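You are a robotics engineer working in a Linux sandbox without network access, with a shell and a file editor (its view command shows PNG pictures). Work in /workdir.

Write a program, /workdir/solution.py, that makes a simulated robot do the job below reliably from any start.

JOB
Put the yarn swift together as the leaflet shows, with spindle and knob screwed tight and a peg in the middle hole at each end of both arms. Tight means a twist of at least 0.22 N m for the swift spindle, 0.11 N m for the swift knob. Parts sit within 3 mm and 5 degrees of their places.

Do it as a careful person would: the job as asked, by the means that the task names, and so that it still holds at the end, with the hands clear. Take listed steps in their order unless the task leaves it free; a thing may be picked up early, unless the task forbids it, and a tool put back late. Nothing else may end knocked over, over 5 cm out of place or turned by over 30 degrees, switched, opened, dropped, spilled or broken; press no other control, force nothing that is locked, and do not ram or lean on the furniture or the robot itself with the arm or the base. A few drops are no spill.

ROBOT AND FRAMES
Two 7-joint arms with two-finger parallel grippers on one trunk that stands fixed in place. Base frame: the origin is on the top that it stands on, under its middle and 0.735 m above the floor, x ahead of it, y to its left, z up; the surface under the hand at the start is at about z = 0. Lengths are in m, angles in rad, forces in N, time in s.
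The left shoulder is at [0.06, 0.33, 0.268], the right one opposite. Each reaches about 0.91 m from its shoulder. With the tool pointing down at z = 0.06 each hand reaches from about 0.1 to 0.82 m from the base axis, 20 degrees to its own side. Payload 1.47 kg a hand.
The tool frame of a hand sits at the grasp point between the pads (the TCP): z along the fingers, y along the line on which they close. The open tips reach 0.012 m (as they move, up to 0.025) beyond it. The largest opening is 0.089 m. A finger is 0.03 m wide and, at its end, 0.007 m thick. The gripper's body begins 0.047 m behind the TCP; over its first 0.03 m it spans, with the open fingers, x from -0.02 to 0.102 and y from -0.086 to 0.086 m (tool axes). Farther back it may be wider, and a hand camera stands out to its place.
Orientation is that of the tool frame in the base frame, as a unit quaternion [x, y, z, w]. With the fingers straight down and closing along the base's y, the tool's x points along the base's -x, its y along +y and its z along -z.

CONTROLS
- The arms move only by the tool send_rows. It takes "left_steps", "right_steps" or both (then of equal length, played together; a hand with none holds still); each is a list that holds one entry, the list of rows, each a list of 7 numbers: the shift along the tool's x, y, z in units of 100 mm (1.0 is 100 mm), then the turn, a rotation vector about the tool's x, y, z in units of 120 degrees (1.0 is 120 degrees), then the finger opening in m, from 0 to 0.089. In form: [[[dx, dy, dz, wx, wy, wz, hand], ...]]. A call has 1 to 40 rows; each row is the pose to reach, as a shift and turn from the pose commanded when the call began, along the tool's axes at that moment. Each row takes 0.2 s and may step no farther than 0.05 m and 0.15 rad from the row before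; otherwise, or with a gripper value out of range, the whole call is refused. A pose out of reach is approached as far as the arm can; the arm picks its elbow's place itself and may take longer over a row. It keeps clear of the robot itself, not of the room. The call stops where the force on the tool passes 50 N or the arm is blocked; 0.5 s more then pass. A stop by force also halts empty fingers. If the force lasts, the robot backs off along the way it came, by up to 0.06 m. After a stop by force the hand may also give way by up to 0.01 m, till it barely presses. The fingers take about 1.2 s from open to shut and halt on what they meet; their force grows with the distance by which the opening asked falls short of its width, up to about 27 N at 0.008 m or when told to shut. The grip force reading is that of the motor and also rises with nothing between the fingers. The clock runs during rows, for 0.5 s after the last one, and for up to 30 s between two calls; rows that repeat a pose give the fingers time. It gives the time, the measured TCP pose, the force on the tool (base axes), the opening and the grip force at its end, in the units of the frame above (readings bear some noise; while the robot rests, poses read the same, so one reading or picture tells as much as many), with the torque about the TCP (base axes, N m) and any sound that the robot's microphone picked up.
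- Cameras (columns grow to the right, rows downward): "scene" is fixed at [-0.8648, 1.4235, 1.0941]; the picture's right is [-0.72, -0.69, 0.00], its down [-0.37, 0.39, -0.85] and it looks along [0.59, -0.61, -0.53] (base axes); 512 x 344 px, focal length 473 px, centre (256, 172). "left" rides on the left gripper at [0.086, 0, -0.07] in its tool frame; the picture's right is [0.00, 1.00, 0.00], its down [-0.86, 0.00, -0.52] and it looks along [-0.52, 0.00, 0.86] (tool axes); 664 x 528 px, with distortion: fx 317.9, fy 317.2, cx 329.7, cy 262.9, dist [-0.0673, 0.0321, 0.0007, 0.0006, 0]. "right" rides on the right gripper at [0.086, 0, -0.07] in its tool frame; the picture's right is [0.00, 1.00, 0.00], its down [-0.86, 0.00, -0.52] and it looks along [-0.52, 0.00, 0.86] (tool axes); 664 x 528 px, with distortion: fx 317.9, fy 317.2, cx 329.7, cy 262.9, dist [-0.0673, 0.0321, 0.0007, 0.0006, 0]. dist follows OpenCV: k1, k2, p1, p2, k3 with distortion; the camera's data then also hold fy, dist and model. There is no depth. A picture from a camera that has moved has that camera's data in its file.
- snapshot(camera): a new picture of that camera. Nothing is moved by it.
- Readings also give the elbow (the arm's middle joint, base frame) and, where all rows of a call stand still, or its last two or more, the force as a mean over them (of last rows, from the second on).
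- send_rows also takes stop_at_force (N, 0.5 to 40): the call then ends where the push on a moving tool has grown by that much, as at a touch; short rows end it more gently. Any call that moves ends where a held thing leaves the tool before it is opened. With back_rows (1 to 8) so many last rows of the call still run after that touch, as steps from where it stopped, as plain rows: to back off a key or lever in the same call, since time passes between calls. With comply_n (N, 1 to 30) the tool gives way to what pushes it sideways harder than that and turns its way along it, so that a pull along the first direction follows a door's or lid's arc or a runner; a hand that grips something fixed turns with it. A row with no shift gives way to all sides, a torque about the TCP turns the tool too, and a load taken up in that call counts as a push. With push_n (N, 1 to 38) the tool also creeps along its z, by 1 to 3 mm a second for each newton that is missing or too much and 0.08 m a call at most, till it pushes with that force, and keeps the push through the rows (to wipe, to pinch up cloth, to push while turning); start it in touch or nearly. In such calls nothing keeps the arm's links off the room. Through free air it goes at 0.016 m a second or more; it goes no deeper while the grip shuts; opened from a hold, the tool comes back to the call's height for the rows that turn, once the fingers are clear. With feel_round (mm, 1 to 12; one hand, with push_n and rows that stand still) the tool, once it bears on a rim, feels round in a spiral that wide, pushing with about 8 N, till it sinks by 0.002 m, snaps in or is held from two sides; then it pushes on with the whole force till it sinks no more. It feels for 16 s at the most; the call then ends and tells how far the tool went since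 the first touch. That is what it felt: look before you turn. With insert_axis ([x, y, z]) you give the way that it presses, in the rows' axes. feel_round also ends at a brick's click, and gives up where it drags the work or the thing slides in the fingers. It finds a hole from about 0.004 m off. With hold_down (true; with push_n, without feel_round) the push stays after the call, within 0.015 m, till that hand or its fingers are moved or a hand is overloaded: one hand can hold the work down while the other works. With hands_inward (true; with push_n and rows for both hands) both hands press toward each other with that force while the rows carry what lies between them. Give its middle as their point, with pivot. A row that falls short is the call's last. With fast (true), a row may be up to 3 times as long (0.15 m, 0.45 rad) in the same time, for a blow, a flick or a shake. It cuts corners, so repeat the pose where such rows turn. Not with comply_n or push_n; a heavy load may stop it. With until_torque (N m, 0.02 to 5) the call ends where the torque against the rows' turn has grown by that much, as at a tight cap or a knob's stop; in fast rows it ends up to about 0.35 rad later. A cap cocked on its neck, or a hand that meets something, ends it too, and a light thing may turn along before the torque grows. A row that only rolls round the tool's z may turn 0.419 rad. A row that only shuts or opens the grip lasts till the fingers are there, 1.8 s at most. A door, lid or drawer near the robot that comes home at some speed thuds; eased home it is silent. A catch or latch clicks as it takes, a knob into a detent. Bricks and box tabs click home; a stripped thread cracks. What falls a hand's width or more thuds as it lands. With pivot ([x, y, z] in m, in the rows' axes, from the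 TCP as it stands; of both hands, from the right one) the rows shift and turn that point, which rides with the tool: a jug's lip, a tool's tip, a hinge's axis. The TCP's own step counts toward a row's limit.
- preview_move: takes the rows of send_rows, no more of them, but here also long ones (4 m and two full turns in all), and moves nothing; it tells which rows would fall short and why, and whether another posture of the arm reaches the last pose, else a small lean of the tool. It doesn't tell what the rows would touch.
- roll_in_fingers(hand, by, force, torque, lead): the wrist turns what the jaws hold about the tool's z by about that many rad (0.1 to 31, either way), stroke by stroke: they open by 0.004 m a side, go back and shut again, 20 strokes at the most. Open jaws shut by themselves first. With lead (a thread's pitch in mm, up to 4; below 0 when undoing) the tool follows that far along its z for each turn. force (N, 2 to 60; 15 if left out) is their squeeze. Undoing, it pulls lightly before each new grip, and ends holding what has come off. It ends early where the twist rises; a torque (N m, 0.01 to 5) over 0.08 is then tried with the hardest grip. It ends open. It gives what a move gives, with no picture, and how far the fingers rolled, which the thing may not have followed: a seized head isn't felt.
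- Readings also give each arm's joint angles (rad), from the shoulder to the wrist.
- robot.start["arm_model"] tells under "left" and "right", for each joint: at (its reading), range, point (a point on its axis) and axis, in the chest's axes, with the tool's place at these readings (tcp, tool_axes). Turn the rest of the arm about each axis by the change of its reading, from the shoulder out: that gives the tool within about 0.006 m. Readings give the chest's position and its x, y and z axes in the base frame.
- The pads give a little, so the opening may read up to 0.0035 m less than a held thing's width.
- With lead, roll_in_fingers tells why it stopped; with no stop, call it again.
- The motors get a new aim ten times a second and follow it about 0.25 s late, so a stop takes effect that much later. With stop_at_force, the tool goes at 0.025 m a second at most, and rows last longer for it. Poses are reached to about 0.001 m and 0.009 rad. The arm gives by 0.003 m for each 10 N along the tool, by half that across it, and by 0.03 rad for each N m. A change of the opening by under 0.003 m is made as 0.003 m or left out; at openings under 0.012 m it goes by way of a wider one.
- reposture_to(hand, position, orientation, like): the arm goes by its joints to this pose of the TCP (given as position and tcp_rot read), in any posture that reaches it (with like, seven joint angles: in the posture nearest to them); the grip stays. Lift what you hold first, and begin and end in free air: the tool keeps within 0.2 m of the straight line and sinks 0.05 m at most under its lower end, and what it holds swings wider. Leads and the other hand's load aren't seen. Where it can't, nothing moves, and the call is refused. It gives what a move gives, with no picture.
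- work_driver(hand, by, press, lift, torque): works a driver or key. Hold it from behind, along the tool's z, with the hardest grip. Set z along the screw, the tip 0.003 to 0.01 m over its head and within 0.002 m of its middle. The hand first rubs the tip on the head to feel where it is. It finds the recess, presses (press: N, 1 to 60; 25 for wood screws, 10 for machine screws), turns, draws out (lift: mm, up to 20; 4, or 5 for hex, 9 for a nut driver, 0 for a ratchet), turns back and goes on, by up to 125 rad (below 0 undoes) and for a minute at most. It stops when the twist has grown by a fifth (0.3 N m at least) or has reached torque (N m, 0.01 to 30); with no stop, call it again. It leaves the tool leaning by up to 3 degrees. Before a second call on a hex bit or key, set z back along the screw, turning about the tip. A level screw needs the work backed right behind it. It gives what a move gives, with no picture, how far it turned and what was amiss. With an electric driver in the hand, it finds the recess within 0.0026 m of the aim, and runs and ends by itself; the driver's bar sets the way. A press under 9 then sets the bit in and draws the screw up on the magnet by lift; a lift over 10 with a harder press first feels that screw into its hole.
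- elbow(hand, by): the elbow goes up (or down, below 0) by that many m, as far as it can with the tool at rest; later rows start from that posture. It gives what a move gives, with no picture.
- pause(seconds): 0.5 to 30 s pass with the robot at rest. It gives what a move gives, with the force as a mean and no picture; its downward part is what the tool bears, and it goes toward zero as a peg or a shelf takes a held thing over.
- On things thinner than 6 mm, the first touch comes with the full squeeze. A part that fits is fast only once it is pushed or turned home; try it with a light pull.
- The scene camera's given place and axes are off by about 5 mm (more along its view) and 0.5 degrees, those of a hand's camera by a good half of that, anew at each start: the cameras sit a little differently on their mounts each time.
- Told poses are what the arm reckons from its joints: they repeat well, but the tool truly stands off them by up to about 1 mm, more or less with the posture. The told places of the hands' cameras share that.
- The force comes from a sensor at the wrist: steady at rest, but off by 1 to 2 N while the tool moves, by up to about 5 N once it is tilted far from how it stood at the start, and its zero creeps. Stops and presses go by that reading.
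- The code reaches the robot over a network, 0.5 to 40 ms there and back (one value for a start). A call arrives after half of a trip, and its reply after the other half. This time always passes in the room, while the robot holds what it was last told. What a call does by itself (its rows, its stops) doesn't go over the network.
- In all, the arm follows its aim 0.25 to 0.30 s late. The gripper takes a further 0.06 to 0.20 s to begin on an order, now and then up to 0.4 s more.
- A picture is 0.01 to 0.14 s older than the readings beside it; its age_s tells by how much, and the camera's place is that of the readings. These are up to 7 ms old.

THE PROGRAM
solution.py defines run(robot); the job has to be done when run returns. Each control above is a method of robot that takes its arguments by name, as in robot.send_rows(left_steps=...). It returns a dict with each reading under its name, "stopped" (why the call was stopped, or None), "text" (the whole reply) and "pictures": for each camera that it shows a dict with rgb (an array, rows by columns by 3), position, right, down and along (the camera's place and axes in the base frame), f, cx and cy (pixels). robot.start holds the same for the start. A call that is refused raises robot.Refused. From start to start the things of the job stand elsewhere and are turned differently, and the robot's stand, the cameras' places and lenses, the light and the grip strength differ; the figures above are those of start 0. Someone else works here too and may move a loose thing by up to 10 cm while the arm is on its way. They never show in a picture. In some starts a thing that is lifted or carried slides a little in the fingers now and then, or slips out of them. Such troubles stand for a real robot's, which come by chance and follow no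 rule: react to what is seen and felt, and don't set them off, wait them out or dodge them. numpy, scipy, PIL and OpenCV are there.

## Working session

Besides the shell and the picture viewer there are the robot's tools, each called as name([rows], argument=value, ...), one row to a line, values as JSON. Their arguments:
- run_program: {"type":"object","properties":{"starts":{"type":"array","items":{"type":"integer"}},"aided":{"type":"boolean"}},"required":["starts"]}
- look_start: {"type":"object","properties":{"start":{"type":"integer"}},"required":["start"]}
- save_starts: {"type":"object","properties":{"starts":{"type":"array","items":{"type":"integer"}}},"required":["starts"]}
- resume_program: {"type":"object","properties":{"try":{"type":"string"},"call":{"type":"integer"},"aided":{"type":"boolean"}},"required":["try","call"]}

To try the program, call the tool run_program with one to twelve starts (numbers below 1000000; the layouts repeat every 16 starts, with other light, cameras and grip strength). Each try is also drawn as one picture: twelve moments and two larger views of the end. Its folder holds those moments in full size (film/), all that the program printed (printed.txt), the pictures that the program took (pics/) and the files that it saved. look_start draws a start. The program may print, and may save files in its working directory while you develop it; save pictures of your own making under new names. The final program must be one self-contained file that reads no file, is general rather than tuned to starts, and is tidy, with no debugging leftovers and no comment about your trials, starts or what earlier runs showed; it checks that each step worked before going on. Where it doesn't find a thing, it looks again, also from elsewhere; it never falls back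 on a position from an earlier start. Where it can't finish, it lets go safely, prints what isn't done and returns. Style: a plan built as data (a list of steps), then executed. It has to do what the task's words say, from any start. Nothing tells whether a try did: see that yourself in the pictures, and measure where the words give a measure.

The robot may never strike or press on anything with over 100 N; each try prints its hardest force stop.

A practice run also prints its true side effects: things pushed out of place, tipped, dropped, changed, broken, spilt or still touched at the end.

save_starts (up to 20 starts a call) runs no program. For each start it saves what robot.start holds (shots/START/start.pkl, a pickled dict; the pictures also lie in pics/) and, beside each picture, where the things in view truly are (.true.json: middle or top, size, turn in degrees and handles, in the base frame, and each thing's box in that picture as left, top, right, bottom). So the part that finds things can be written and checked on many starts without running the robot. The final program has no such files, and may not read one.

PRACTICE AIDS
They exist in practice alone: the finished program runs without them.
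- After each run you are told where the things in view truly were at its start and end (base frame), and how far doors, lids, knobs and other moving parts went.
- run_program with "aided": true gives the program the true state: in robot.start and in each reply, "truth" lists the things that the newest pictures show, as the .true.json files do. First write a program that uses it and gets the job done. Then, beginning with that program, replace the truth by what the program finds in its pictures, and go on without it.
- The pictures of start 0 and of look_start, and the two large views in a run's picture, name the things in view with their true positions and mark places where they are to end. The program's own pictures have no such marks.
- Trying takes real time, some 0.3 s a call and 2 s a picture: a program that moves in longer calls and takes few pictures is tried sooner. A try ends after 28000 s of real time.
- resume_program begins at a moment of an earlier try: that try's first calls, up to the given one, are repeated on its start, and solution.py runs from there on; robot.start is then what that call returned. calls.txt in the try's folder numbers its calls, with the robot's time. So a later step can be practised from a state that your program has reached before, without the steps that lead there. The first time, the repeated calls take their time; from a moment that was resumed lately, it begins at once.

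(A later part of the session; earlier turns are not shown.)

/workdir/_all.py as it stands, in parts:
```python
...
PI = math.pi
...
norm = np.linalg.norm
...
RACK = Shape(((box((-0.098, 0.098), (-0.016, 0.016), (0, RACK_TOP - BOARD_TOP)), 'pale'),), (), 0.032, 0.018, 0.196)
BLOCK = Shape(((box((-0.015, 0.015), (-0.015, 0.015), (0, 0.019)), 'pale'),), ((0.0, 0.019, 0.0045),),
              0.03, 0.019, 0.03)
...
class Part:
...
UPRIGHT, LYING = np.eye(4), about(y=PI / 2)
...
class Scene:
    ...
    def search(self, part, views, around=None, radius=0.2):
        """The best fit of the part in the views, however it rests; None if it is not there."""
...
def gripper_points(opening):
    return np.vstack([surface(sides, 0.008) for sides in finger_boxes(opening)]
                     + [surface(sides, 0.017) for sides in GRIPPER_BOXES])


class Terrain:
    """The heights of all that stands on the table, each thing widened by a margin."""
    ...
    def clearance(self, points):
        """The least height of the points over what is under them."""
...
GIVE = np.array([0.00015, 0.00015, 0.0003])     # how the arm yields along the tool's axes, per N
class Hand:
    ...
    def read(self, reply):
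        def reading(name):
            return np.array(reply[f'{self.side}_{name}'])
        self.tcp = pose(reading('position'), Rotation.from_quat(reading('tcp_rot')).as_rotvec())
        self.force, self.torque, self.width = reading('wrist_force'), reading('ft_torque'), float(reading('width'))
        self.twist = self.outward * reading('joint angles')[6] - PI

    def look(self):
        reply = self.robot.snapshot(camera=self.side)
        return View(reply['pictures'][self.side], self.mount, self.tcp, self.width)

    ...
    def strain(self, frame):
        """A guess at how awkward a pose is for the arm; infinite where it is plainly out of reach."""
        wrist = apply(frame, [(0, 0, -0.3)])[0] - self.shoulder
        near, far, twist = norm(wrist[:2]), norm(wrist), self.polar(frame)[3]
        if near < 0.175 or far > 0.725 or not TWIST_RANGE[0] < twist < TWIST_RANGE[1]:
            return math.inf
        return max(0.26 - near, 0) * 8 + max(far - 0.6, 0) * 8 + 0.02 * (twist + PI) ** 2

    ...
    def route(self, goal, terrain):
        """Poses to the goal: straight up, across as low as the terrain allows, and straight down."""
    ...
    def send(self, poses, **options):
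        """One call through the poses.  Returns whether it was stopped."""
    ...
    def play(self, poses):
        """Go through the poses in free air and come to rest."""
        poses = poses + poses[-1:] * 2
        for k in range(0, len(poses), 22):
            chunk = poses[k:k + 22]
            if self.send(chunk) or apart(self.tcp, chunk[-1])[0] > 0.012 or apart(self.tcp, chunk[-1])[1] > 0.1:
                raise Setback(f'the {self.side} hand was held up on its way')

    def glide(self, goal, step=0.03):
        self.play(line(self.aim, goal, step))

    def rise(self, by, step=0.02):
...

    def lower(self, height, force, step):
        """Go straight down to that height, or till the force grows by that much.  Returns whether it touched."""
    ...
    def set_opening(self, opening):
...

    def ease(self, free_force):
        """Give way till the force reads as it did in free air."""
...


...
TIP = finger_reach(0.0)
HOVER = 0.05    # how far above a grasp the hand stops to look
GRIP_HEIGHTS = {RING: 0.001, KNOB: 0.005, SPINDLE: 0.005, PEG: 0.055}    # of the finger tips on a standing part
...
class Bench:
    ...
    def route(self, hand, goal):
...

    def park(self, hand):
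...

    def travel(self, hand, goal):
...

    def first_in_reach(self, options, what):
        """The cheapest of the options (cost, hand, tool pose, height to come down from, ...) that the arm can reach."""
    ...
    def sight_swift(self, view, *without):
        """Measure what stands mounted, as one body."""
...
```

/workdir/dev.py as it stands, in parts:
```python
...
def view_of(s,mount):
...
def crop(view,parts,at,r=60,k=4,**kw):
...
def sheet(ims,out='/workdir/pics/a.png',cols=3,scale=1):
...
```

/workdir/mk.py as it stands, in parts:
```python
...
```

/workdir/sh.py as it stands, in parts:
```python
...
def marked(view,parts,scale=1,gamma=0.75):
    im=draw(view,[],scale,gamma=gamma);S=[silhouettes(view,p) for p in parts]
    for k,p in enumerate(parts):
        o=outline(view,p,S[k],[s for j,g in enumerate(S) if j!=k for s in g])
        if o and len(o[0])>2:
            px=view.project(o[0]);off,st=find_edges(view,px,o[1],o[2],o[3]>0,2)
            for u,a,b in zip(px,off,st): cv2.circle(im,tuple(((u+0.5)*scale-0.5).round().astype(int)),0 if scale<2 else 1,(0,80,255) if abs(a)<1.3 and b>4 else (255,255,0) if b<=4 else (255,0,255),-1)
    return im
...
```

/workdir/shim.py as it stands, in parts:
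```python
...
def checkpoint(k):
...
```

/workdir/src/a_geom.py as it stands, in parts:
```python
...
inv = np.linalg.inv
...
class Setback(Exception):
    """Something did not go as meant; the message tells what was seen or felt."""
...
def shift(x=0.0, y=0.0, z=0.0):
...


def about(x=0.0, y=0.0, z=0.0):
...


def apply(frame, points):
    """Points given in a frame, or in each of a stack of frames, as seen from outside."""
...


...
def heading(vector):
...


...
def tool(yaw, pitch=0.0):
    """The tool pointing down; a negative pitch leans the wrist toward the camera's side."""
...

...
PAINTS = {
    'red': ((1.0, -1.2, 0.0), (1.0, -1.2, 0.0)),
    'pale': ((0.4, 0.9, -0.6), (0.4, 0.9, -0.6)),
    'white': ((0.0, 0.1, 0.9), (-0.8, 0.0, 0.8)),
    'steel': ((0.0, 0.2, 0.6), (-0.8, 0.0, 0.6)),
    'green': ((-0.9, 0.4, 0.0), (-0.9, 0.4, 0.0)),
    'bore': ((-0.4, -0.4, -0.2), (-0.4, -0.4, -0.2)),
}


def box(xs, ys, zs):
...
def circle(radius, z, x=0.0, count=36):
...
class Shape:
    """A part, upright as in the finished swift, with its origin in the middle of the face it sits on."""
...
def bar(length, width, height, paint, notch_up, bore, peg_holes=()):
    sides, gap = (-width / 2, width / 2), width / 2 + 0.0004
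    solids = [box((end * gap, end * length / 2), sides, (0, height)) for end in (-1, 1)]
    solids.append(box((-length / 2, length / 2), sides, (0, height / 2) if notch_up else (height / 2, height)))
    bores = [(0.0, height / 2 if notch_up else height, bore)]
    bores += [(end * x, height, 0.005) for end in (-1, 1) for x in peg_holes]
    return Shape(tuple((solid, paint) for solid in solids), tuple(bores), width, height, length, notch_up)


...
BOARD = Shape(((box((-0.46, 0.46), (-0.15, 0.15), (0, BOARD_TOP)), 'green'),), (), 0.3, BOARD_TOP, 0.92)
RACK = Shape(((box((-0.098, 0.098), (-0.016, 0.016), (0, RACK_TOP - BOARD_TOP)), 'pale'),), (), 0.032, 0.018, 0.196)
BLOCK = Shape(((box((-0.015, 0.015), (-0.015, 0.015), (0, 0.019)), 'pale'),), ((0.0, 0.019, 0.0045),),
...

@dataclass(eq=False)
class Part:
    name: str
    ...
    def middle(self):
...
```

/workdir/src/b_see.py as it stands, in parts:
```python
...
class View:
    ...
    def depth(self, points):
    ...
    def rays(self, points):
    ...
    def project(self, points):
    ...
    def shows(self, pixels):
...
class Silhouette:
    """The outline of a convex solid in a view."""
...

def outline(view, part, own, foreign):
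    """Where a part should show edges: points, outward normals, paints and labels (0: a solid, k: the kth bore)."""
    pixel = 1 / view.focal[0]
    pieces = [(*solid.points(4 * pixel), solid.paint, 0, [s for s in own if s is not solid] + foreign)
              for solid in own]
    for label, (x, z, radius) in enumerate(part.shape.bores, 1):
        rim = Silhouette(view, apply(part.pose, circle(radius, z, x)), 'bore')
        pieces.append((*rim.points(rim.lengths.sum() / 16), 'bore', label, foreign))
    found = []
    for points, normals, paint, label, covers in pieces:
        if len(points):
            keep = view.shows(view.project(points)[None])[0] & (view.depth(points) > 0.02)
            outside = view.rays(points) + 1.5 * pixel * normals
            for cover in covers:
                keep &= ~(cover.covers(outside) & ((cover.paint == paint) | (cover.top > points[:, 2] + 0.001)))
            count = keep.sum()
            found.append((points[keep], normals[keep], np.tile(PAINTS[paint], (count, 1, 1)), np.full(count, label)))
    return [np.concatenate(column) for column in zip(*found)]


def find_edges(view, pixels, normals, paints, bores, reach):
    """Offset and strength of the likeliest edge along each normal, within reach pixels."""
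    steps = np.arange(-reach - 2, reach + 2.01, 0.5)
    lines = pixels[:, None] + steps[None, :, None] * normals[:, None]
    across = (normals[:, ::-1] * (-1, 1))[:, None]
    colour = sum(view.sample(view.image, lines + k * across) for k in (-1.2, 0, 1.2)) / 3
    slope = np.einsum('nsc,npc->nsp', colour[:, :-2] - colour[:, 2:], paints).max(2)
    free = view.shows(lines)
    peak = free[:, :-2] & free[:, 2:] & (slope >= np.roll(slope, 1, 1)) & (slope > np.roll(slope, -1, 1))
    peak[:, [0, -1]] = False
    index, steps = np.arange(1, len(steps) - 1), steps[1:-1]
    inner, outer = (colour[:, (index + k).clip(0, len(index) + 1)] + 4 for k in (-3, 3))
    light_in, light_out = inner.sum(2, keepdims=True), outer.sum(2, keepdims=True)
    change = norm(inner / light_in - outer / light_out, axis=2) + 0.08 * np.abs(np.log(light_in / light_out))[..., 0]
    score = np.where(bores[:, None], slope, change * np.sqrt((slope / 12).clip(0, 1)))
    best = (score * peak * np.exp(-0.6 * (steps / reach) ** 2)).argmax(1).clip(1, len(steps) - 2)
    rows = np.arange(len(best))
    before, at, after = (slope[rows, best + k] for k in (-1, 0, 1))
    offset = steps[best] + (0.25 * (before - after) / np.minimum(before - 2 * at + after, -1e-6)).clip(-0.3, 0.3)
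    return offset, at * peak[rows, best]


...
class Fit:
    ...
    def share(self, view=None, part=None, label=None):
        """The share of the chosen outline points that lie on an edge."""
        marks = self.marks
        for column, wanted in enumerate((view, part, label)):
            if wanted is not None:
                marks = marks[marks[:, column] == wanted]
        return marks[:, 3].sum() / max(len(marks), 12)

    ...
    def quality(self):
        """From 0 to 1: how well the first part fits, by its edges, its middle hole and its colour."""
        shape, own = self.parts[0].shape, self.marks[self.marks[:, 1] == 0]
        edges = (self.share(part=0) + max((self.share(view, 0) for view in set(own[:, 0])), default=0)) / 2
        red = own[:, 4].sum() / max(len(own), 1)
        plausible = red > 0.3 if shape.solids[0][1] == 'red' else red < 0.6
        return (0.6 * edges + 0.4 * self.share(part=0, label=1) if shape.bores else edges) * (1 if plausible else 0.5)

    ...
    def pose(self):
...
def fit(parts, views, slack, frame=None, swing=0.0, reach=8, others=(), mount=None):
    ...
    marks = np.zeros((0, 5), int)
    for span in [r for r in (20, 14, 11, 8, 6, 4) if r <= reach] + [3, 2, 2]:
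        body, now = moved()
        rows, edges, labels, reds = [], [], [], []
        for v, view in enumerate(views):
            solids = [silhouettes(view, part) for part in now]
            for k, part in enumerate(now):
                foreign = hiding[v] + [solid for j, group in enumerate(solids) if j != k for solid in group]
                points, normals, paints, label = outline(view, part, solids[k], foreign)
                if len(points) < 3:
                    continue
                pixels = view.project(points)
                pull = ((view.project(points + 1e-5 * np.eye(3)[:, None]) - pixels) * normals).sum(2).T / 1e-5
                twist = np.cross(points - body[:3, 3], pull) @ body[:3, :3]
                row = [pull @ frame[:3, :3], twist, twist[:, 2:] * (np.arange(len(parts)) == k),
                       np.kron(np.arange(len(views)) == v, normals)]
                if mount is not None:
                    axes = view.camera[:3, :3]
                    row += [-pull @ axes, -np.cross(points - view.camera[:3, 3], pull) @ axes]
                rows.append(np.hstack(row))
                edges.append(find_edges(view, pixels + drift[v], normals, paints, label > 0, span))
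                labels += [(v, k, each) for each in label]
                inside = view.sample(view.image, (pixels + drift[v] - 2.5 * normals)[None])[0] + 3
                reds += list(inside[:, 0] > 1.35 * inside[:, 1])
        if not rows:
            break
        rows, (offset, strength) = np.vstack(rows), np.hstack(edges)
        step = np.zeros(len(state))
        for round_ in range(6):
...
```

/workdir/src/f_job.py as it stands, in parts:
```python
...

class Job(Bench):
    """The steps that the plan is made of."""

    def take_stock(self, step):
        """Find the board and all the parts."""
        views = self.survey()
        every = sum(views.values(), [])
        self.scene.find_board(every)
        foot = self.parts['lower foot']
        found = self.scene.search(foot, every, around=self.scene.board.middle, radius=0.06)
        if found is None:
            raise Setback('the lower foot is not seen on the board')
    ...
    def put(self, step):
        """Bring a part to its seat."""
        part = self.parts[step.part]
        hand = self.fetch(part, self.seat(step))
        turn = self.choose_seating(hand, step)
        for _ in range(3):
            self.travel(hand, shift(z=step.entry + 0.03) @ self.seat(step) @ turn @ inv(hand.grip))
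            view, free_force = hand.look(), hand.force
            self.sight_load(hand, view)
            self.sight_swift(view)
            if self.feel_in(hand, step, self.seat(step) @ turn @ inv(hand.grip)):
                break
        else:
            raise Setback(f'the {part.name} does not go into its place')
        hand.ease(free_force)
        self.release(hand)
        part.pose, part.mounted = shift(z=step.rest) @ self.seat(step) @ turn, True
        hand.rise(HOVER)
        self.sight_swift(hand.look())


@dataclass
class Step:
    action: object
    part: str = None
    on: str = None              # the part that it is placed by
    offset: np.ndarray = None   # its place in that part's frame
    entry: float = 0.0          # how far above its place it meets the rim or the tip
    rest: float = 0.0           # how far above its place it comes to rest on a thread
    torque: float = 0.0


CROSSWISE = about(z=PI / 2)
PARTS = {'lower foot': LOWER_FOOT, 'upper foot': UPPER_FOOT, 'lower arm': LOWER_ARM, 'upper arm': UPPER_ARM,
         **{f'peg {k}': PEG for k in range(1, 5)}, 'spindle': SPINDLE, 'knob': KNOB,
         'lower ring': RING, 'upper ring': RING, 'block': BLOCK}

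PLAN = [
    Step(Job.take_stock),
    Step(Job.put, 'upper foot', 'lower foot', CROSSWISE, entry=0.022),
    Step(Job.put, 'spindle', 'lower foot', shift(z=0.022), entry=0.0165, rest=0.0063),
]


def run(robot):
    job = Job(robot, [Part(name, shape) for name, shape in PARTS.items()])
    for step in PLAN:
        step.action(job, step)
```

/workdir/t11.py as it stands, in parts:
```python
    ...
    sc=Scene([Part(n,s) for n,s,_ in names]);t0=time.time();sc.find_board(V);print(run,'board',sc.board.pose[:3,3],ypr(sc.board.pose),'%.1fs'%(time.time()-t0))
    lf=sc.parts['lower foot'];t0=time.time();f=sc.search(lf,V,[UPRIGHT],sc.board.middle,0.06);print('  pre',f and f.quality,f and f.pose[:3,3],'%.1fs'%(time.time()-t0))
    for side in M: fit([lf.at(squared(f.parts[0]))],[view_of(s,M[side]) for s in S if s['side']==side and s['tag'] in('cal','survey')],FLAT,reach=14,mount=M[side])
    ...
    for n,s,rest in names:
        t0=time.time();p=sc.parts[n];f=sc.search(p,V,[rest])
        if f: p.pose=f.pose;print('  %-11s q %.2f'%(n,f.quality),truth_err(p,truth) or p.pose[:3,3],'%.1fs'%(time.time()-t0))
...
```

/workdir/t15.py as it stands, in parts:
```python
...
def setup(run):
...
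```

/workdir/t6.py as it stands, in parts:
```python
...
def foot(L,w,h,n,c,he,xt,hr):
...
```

View /workdir/pics/a.png

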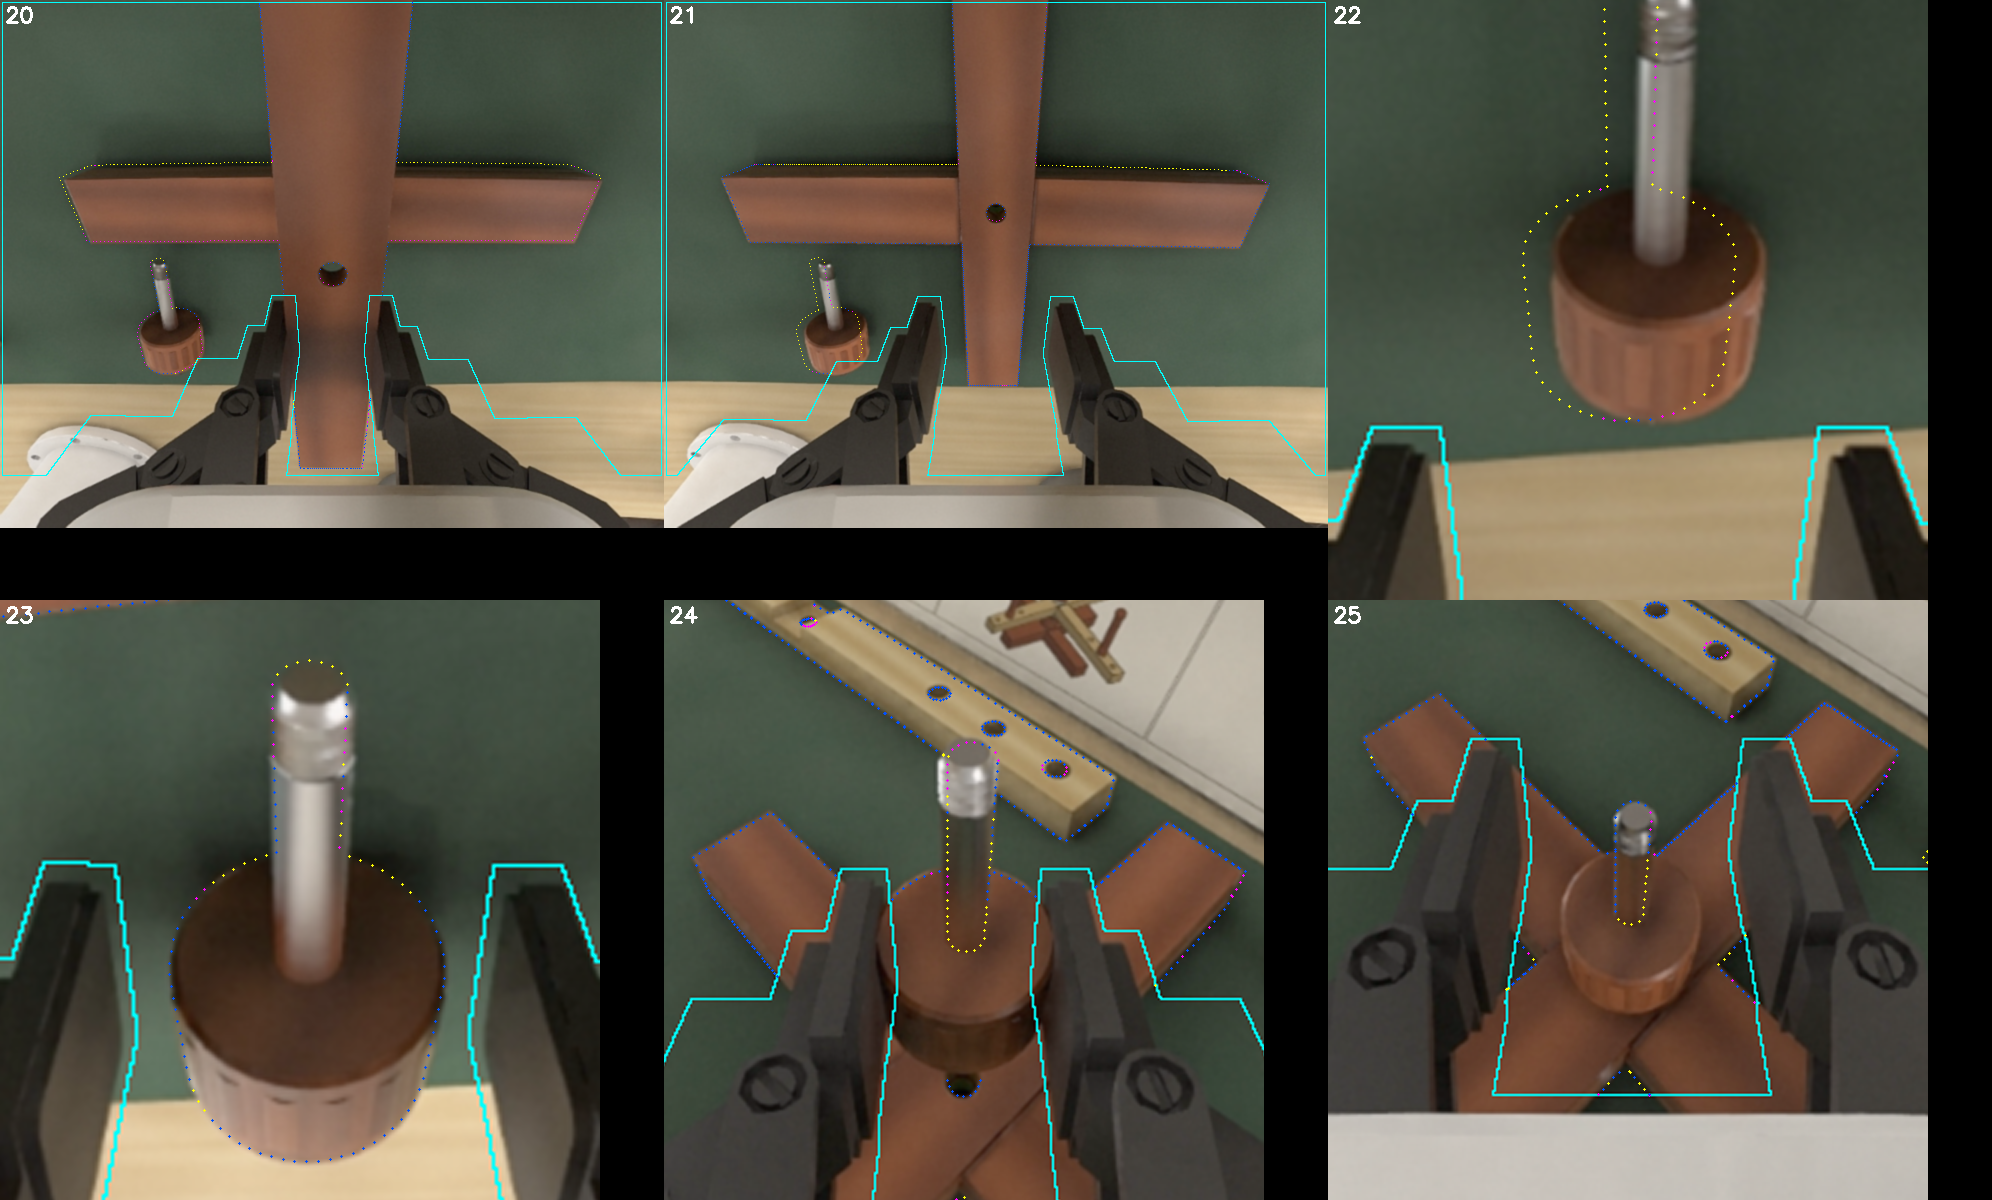

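```bash
cd /workdir; python - <<'E'
s=open('src/a_geom.py').read()
s=s.replace("""    solids = [box((end * gap, end * length / 2), sides, (0, height)) for end in (-1, 1)]
    solids.append(box((-length / 2, length / 2), sides, (0, height / 2) if notch_up else (height / 2, height)))
""","""    whole, notched = ((0, height / 2), (height / 2, height))[::1 if notch_up else -1]
    solids = [box((end * gap, end * length / 2), sides, notched) for end in (-1, 1)]
    solids.append(box((-length / 2, length / 2), sides, whole))
""")
s=s.replace("""    'bore': ((-0.4, -0.4, -0.2), (-0.4, -0.4, -0.2)),
""","""    'bore': ((-0.4, -0.4, -0.2), (-0.4, -0.4, -0.2)),
    'crease': ((0.4, 0.3, 0.1), (-0.4, -0.3, -0.1)),
""")
open('src/a_geom.py','w').write(s)
s=open('src/b_see.py').read()
a=s.index("def outline(");b=s.index("def find_edges(")
s=s[:a]+'''BORDER, CREASE, FAINT = 0, -1, -2       # labels of outline points; k > 0 is the rim of the kth bore


def outline(view, part, own, foreign):
    """Where a part should show edges: points, outward normals, paints and labels."""
    shape, pixel, to_part = part.shape, 1 / view.focal[0], inv(part.pose)
    facing = np.sign(apply(to_part, [view.camera[:3, 3]])[0, 2])
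    pieces = []
    for solid, (corners, paint) in zip(own, shape.solids):
        covers = [each for each in own if each is not solid] + foreign
        pieces.append((solid, 4 * pixel, FAINT if paint == 'steel' else BORDER, covers, None))
        if paint != 'steel' and shape is not BOARD:
            face = corners[facing * corners[:, 2] > (facing * corners[:, 2]).max() - 0.0015]
            pieces.append((Silhouette(view, apply(part.pose, face), 'crease'), 4 * pixel,
                           CREASE if shape.length else FAINT, covers, solid))
    for label, (x, z, radius) in enumerate(shape.bores, 1):
        rim = Silhouette(view, apply(part.pose, circle(radius, z, x)), 'bore')
        pieces.append((rim, rim.lengths.sum() / 16, label, foreign, None))
    found = []
    for piece, spacing, label, covers, within in pieces:
        points, normals = piece.points(spacing)
        if len(points):
            keep = view.shows(view.project(points)[None])[0] & (view.depth(points) > 0.02)
            outside = view.rays(points) + 1.5 * pixel * normals
            for cover in covers:
                keep &= ~(cover.covers(outside) & ((cover.paint == piece.paint) | (cover.top > points[:, 2] + 0.001)))
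            if within is not None:
                keep &= within.covers(outside + 1.5 * pixel * normals)
            if shape.length and shape is not BOARD:     # a bar's lower edges are lost in its shadow
                keep &= np.abs(apply(to_part, points)[:, 2] - shape.height * (facing < 0)) > 0.001
            count = keep.sum()
            found.append((points[keep], normals[keep], np.tile(PAINTS[piece.paint], (count, 1, 1)),
                          np.full(count, label), np.full(count, piece.paint in ('bore', 'crease'))))
    return [np.concatenate(column) for column in zip(*found)]


'''+s[b:]
s=s.replace("def find_edges(view, pixels, normals, paints, bores, reach):","def find_edges(view, pixels, normals, paints, by_brightness, reach):").replace("np.where(bores[:, None], slope,","np.where(by_brightness[:, None], slope,")
s=s.replace("points, normals, paints, label = outline(view, part, solids[k], foreign)\n                if len(points) < 3:\n                    continue\n","edge = outline(view, part, solids[k], foreign)\n                if not edge or len(edge[0]) < 3:\n                    continue\n                points, normals, paints, label, by_brightness = edge\n")
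s=s.replace("paints, label > 0, span)","paints, by_brightness, span)")
s=s.replace("        marks = self.marks\n","        marks = self.marks[(self.marks[:, 2] != FAINT) | (self.marks[:, 3] > 0)]\n")
s=s.replace("        shape, own = self.parts[0].shape, self.marks[self.marks[:, 1] == 0]\n","        shape, own = self.parts[0].shape, self.marks[(self.marks[:, 1] == 0) & (self.marks[:, 2] == BORDER)]\n")
open('src/b_see.py','w').write(s)
s=open('sh.py').read()
s=s.replace("o[3]>0,2)","o[4],2)")
open('sh.py','w').write(s)
s=open('t11.py').read()
s=s.replace("sc.search(lf,V,[UPRIGHT],","sc.search(lf,V,").replace("sc.search(p,V,[rest])","sc.search(p,V)")
open('t11.py','w').write(s)
E
python sh.py 014_start8 20 21 18 23:100 24:150 25:150:spindle; python t13.py 010_start3 010_start9 | grep survey
```

```text
010_start3 left ('cal', 'survey') [ 0.9 -1.6 -3.8  2.3 -3.   0.6] [-0.4 -0.4 -0. ] [0.0, 0.9, 0.92, 0.92, 0.98, 0.65, 0.68, 0.91, 0.71, 0.89, 0.99] 0.4
010_start3 right ('cal', 'survey') [ 0.3 -4.2  1.2 -2.1  1.8  2. ] [-0.1 -0.2  0. ] [0.0, 0.94, 1.0, 0.95, 0.99, 0.99, 0.83, 0.73, 0.95, 0.66, 0.63] 0.4
010_start9 left ('cal', 'survey') [-1.   3.4  2.2 -3.5  2.6  1.8] [ 0.3 -0.  -0. ] [0.0, 0.93, 1.0, 0.97, 0.89, 0.71, 0.71, 0.92, 0.74, 0.96, 0.88] 0.4
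010_start9 right ('cal', 'survey') [-0.3  1.  -1.5  0.6 -0.4 -2.7] [ 0.1  0.4 -0. ] [0.0, 0.84, 0.86, 1.0, 0.99, 0.99, 0.86, 0.72, 0.75, 0.71, 0.73] 0.4
```

View /workdir/pics/a.png

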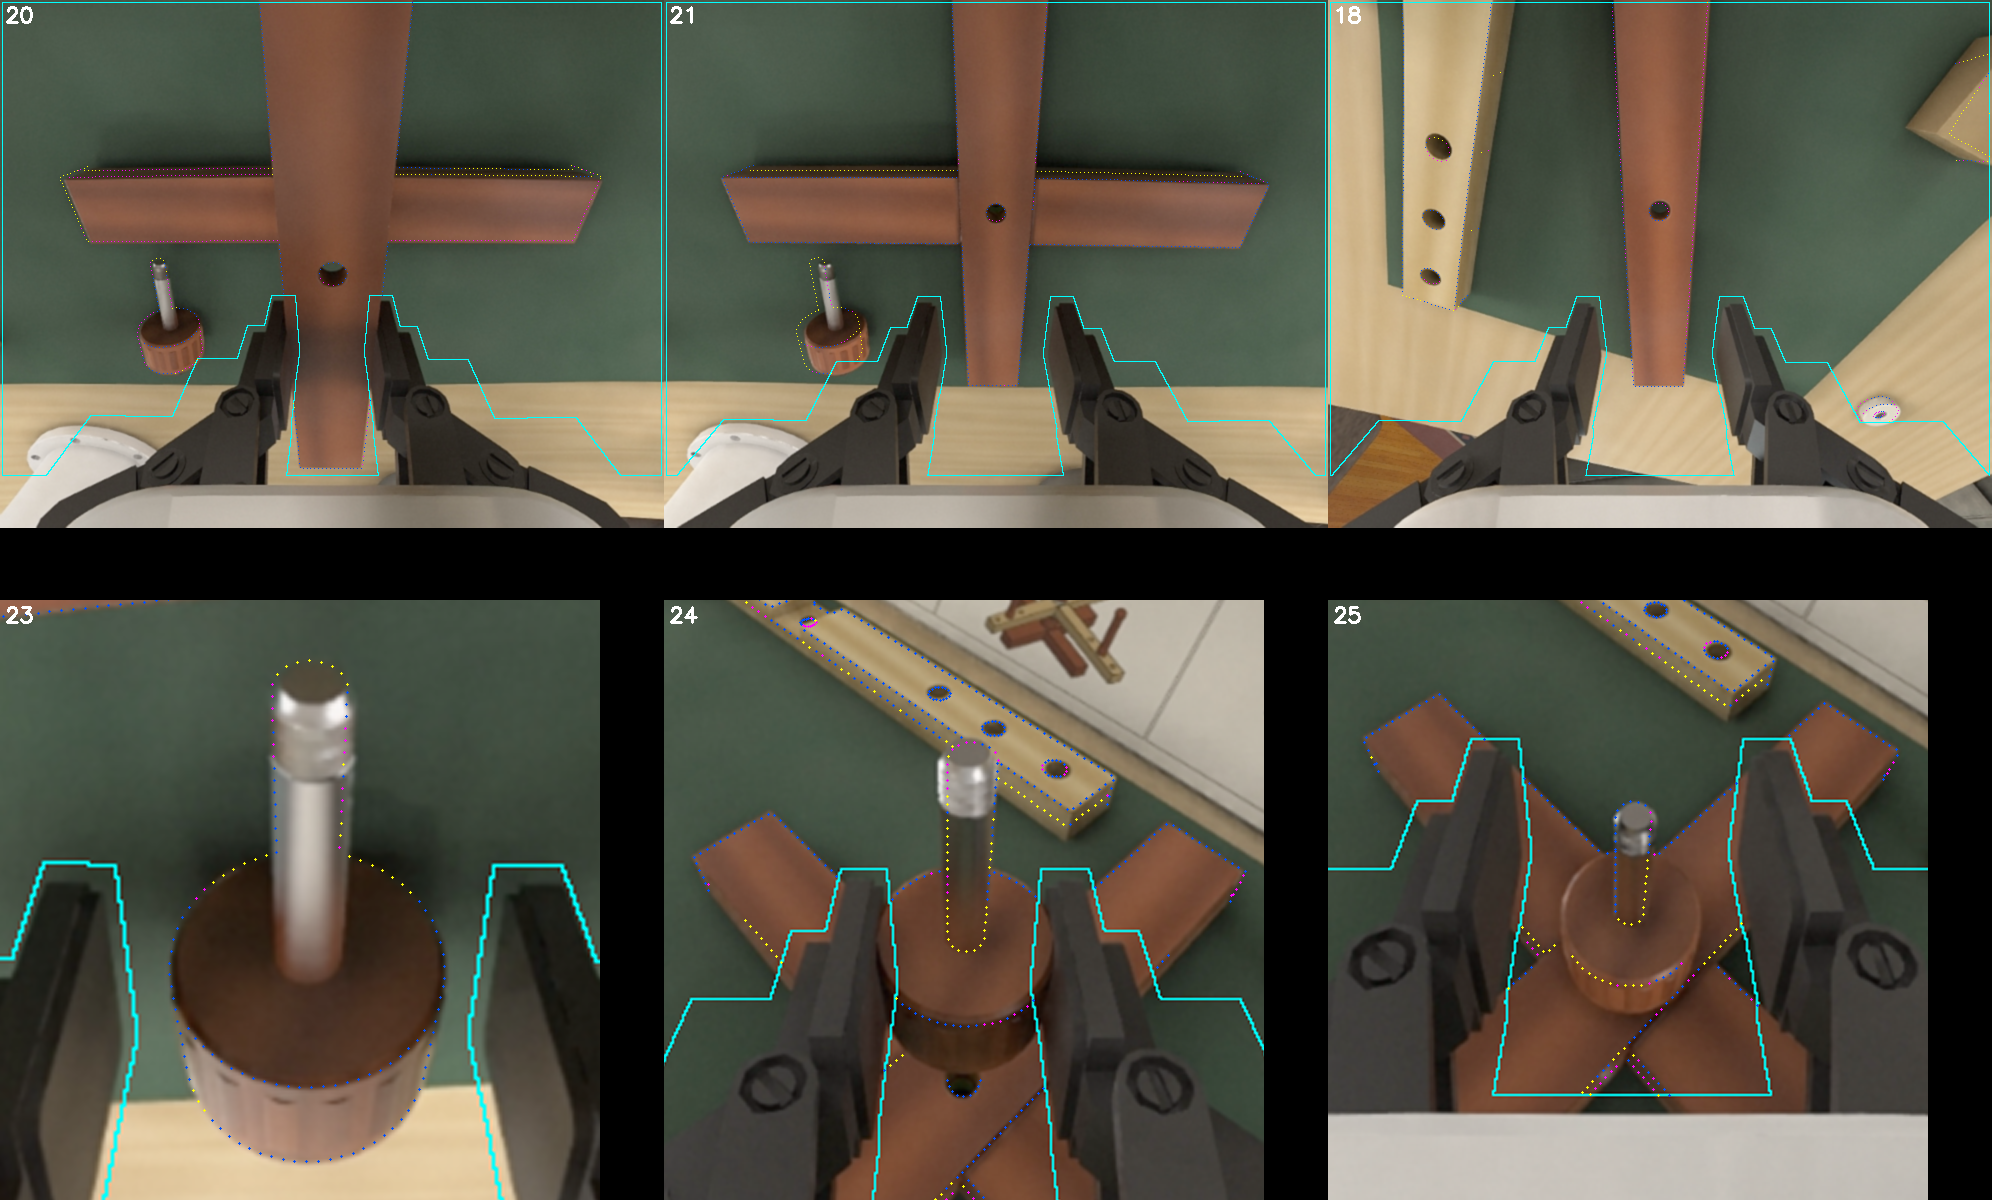

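```bash
cd /workdir; python - <<'E'
s=open('src/b_see.py').read()
s=s.replace("""            outside = view.rays(points) + 1.5 * pixel * normals
            for cover in covers:
                keep &= ~(cover.covers(outside) & ((cover.paint == piece.paint) | (cover.top > points[:, 2] + 0.001)))
            if within is not None:
                keep &= within.covers(outside + 1.5 * pixel * normals)
""","""            rays, out = view.rays(points), 1.5 * pixel * normals
            for cover in covers:
                keep &= ~(cover.covers(rays + out) & (cover.paint == piece.paint))
                keep &= ~((cover.covers(rays + out) | cover.covers(rays - out)) & (cover.top > points[:, 2] + 0.001))
            if within is not None:
                keep &= within.covers(rays + 2 * out)
""")
open('src/b_see.py','w').write(s)
E
python t13.py 010_start3 010_start9 | grep survey
cat > t16.py <<'E'
from t15 import *
ims=[]
for run in sys.argv[1:]:
    S,truth,M,V,lf=setup(run);c=lf.pose[:3,3]
    A=[view_of(s,M[s['side']]) for s in S]
    blk=Part('b',BLOCK,pose(c+(-0.09,0.25,0)));rack=Part('r',RACK,pose(c+(0,-0.332,0),(0,0,PI/2)))
    for p in (blk,rack):
        near=sorted((v for v in A if v.shows(v.project(p.middle)[None,None]).all()),key=lambda v:norm(v.camera[:3,3]-p.middle))[:3]
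        ims+=[cv2.resize(crop(v,[p],p.middle,r=60 if p is blk else 200,k=4 if p is blk else 2),(560,560)) for v in near]
sheet(ims)
E
python t16.py 010_start9
```

```text
010_start3 left ('cal', 'survey') [ 0.9 -1.6 -3.7  2.4 -3.   0.6] [-0.4 -0.3 -0. ] [0.0, 0.97, 0.97, 0.91, 0.98, 0.84, 0.9, 0.92, 0.95, 0.93, 0.99] 0.4
010_start3 right ('cal', 'survey') [ 0.4 -4.1  1.2 -1.8  1.7  1.8] [-0.1 -0.2  0. ] [0.0, 1.0, 1.0, 0.94, 0.99, 0.99, 0.92, 0.96, 0.93, 0.87, 0.84] 0.5
010_start9 left ('cal', 'survey') [-0.9  3.5  2.2 -3.5  2.4  1.7] [ 0.3 -0.  -0. ] [0.0, 0.97, 1.0, 0.97, 1.0, 0.92, 0.95, 0.92, 0.98, 0.94, 0.99] 0.4
010_start9 right ('cal', 'survey') [-0.3  1.  -1.5  0.5 -0.4 -2.7] [ 0.1  0.4 -0. ] [0.0, 0.89, 0.88, 1.0, 0.99, 0.99, 0.85, 0.96, 0.75, 0.94, 0.97] 0.4
```

View /workdir/pics/a.png

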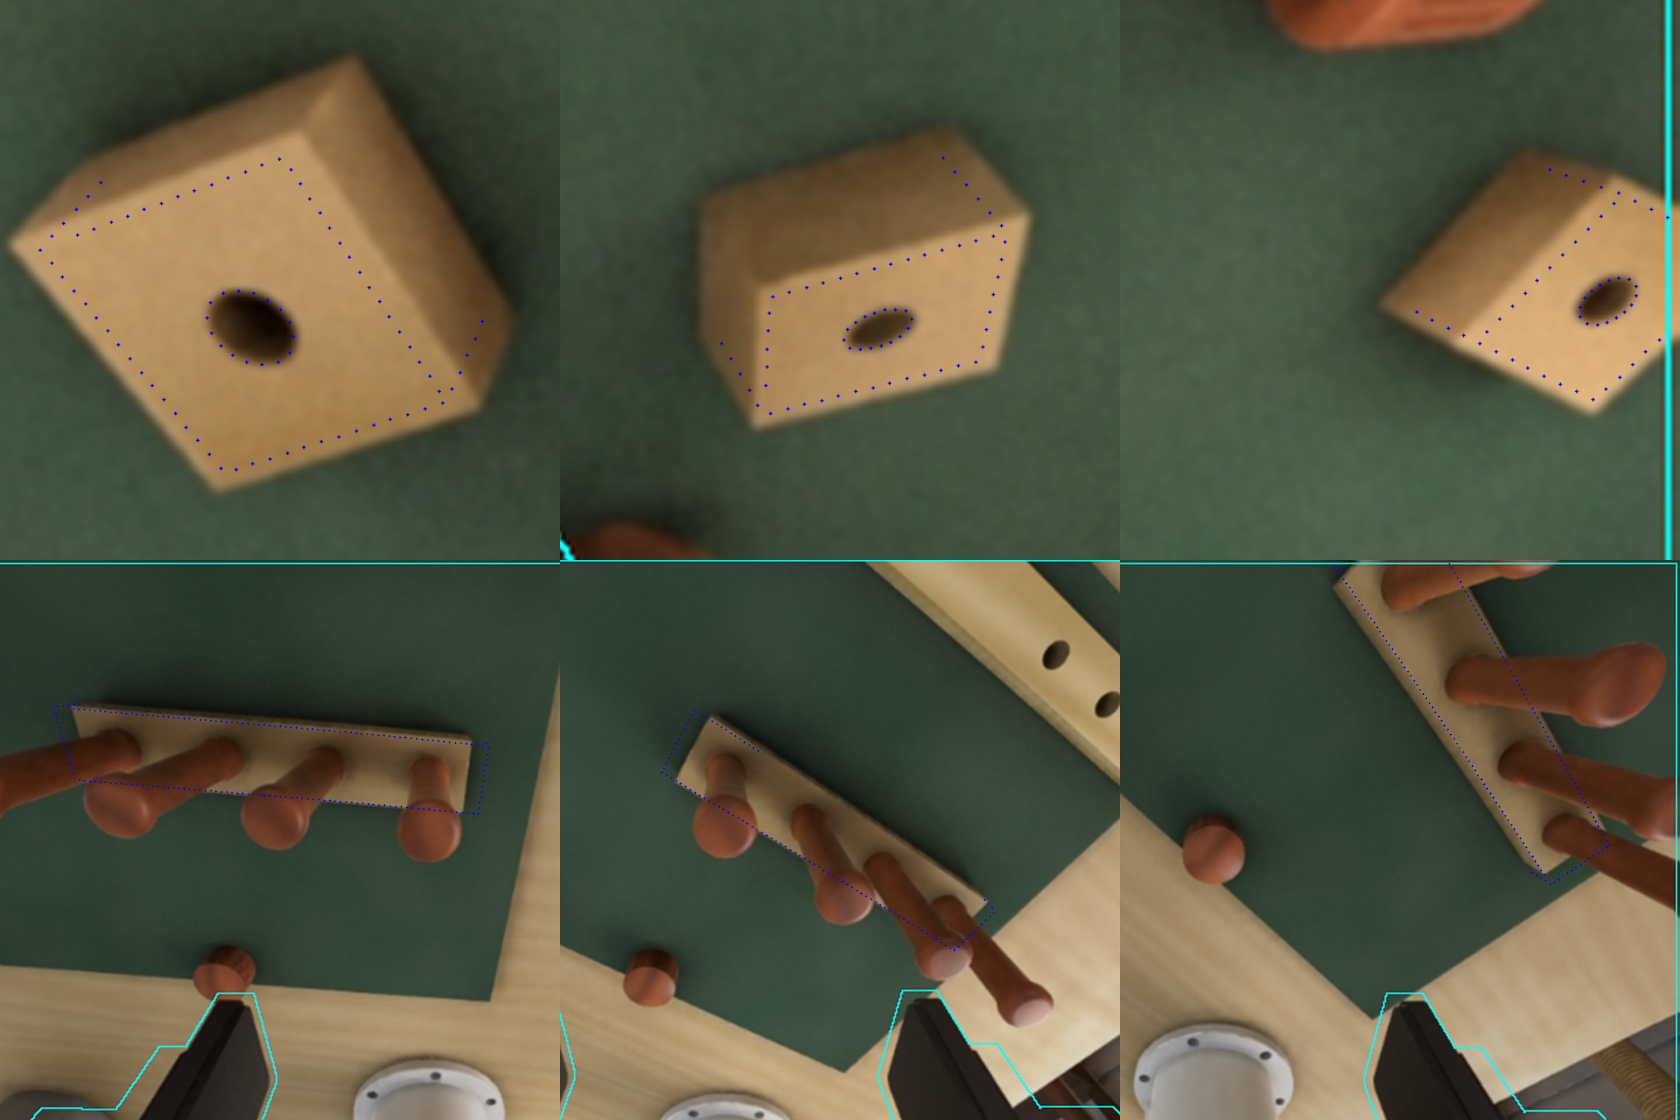

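```bash
cd /workdir; python - <<'E'
s=open('src/a_geom.py').read()
a=s.index("RACK = Shape(");b=s.index("@dataclass(eq=False)\nclass Part")
s=s[:a]+'''RACK = Shape(((box((-0.09, 0.09), (-0.016, 0.016), (0, 0.018)), 'pale'),), (), 0.032, 0.018, 0.18)
BLOCK = Shape(((box((-0.018, 0.018), (-0.018, 0.018), (0, 0.018)), 'pale'),), ((0.0, 0.018, 0.0045),),
              0.036, 0.018, 0.036)


'''+s[b:]
open('src/a_geom.py','w').write(s)
s=open('src/f_job.py').read()
s=s.replace('''        hand.rise(HOVER)
        self.sight_swift(hand.look())


@dataclass''','''        hand.rise(HOVER)
        self.sight_swift(hand.look())

    def on_axis(self, hand, part, twist):
        """The tool's pose for turning a standing part."""
        place = apply(part.pose, [(0, 0, GRIP_HEIGHTS[part.shape] + TIP)])[0]
        return pose(place) @ tool(heading(place - hand.shoulder) + twist)

    def straddle(self, hand, part, twist):
        """Grip a standing part from above."""
        hand.play(self.route(hand, shift(z=HOVER) @ self.on_axis(hand, part, twist)))
        hand.set_opening(part.shape.width + 0.016)
        self.sight_swift(hand.look())
        tcp = self.on_axis(hand, part, twist)
        hand.glide(shift(z=HOVER) @ tcp)
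        if hand.lower(tcp[2, 3], 5, 0.004):
            raise Setback(f'the fingers met something on their way down to the {part.name}')
        hand.set_opening(0.0)

    def run_down(self, hand, part, step):
        """Turn a part down its thread, stroke by stroke, till it bears."""
        for _ in range(12):
            start = hand.aim
            stroke = hand.twist - STROKE[1]
            bears = hand.send([start @ about(z=stroke * k / 39) for k in range(1, 40)], push_n=7, until_torque=0.1)
            sunk = start[2, 3] - hand.tcp[2, 3]
            hand.aim = shift(z=-GIVE[2] * hand.force[2]) @ hand.tcp
            if bears:
                return
            hand.ease(np.zeros(3))
            hand.set_opening(part.shape.width + 0.012)
            back = hand.aim @ about(z=hand.twist - STROKE[0])
            hand.send([hand.aim @ about(z=(hand.twist - STROKE[0]) * k / 12) for k in (*range(1, 13), 12)])
            hand.set_opening(0.0)
        raise Setback(f'the {part.name} turns and turns without coming to bear')

    def steady(self, holder, foot):
        """Hold a foot by its end, leaning away from the middle."""
        options = []
        for end, pitch in itertools.product((0, PI), (-0.4, -0.25)):
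            tcp = foot.pose @ about(z=end) @ shift(0.1, 0, 0.017) @ tool(PI, pitch) @ shift(z=-0.015)
            if Terrain(self.scene, 0.003, foot).clearance(apply(tcp, gripper_points(0.048))) > 0:
                options.append((holder.strain(tcp) + pitch - 9 * holder.outward * (tcp[1, 3] - foot.pose[1, 3]),
                                holder, tcp, HOVER))
        grip = inv(foot.pose) @ self.first_in_reach(options, f'to hold the {foot.name}')[2]
        self.travel(holder, shift(z=HOVER) @ foot.pose @ grip)
        holder.set_opening(0.048)
        holder.glide(shift(z=HOVER) @ foot.pose @ grip)
        if holder.lower((foot.pose @ grip)[2, 3], 5, 0.004):
            raise Setback(f'the fingers met something on their way down to the {foot.name}')
        holder.set_opening(0.0)


@dataclass''')
s=s.replace("\n\n\nclass Job(Bench)","\nSTROKE = (-0.75, -5.45)     # the tool's twist at the beginning and the end of a screwing stroke\n\n\nclass Job(Bench)")
open('src/f_job.py','w').write(s)
E
cat > x1.py <<'E'
def inch(h,by,n,**kw):
    for k in range(n):
        h.send([h.aim@about(z=by)]*3,**kw)
def experiment(J):
    L,R=J.hands;sp=J.parts['spindle'];lf=J.parts['lower foot']
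    J.park(L);J.straddle(R,sp,STROKE[0]);truth('spindle','lower')
    J.run_down(R,sp,None);R.look();truth('spindle','lower')
    R.ease(np.zeros(3));R.set_opening(0.05);R.rise(HOVER);sp.pose=lf.pose@shift(z=0.022);J.sight_swift(R.look());truth('spindle','lower')
    J.park(R);J.steady(L,lf);L.look();truth('spindle','lower')
    az=heading(sp.middle-R.shoulder)
    J.straddle(R,sp,-PI-az-0.9);truth('spindle','lower');checkpoint('held')
    inch(R,0.03,14);R.look();truth('spindle','lower')
    inch(R,-0.03,14);R.look();truth('spindle','lower')
    inch(R,0.03,14);R.look();truth('spindle','lower')
    R.set_opening(0.05);L.set_opening(0.05);R.rise(HOVER);L.rise(HOVER);J.sight_swift(R.look());truth('spindle','lower');checkpoint('tight')
E
python mk.py from=014_start8:3 x=x1.py
```

```text
resume 014_start8 call 91 step 3
```

resume_program(try="014_start8", call=91, aided=true)

```text
start 8: the program ran to its end; ended at 397 s after 106 calls; force stops 0; side effects: none; picture: runs/015_start8/film.png
truly, at the start (base frame, m): upper swift foot middle [0.358, 0.443, 0.02], turned 113.0 degrees; bearing ring middle [0.111, 0.545, 0.004], turned -33.0 degrees; bearing ring middle [0.226, 0.554, 0.013], turned -36.0 degrees; swift arm middle [0.455, 0.345, 0.018], turned -90.0 degrees; swift arm middle [0.455, -0.145, 0.018], turned -90.0 degrees; swift peg middle [0.34, -0.16, 0.062], turned -90.0 degrees; swift peg middle [0.34, -0.208, 0.062], turned -90.0 degrees; swift peg middle [0.34, -0.256, 0.062], turned -90.0 degrees; swift peg middle [0.34, -0.304, 0.062], turned -90.0 degrees; swift spindle middle [0.268, 0.196, 0.026], turned -7.0 degrees; swift knob middle [0.245, -0.2, 0.021], turned -90.0 degrees; yarn swift leaflet middle [0.609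, 0.208, 0.133], turned -91.0 degrees; lower swift foot middle [0.34, 0.1, 0.02], turned -90.0 degrees; green work board middle [0.34, 0.1, 0.014], turned -90.0 degrees
truly, at the end (base frame, m): upper swift foot middle [0.342, 0.101, 0.02], turned -179.0 degrees; bearing ring middle [0.111, 0.545, 0.004], turned -33.0 degrees; bearing ring middle [0.226, 0.554, 0.013], turned -36.0 degrees; swift arm middle [0.455, 0.345, 0.018], turned -90.0 degrees; swift arm middle [0.455, -0.145, 0.018], turned -90.0 degrees; swift peg middle [0.34, -0.16, 0.062], turned -90.0 degrees; swift spindle middle [0.342, 0.101, 0.058], turned -28.0 degrees; lower swift foot middle [0.342, 0.101, 0.02], turned -90.0 degrees; green work board middle [0.34, 0.1, 0.014], turned -90.0 degrees; yarn swift leaflet middle [0.609, 0.208, 0.133], turned -91.0 degrees
calls 197 shots 9 sim 396 cpu 2
```

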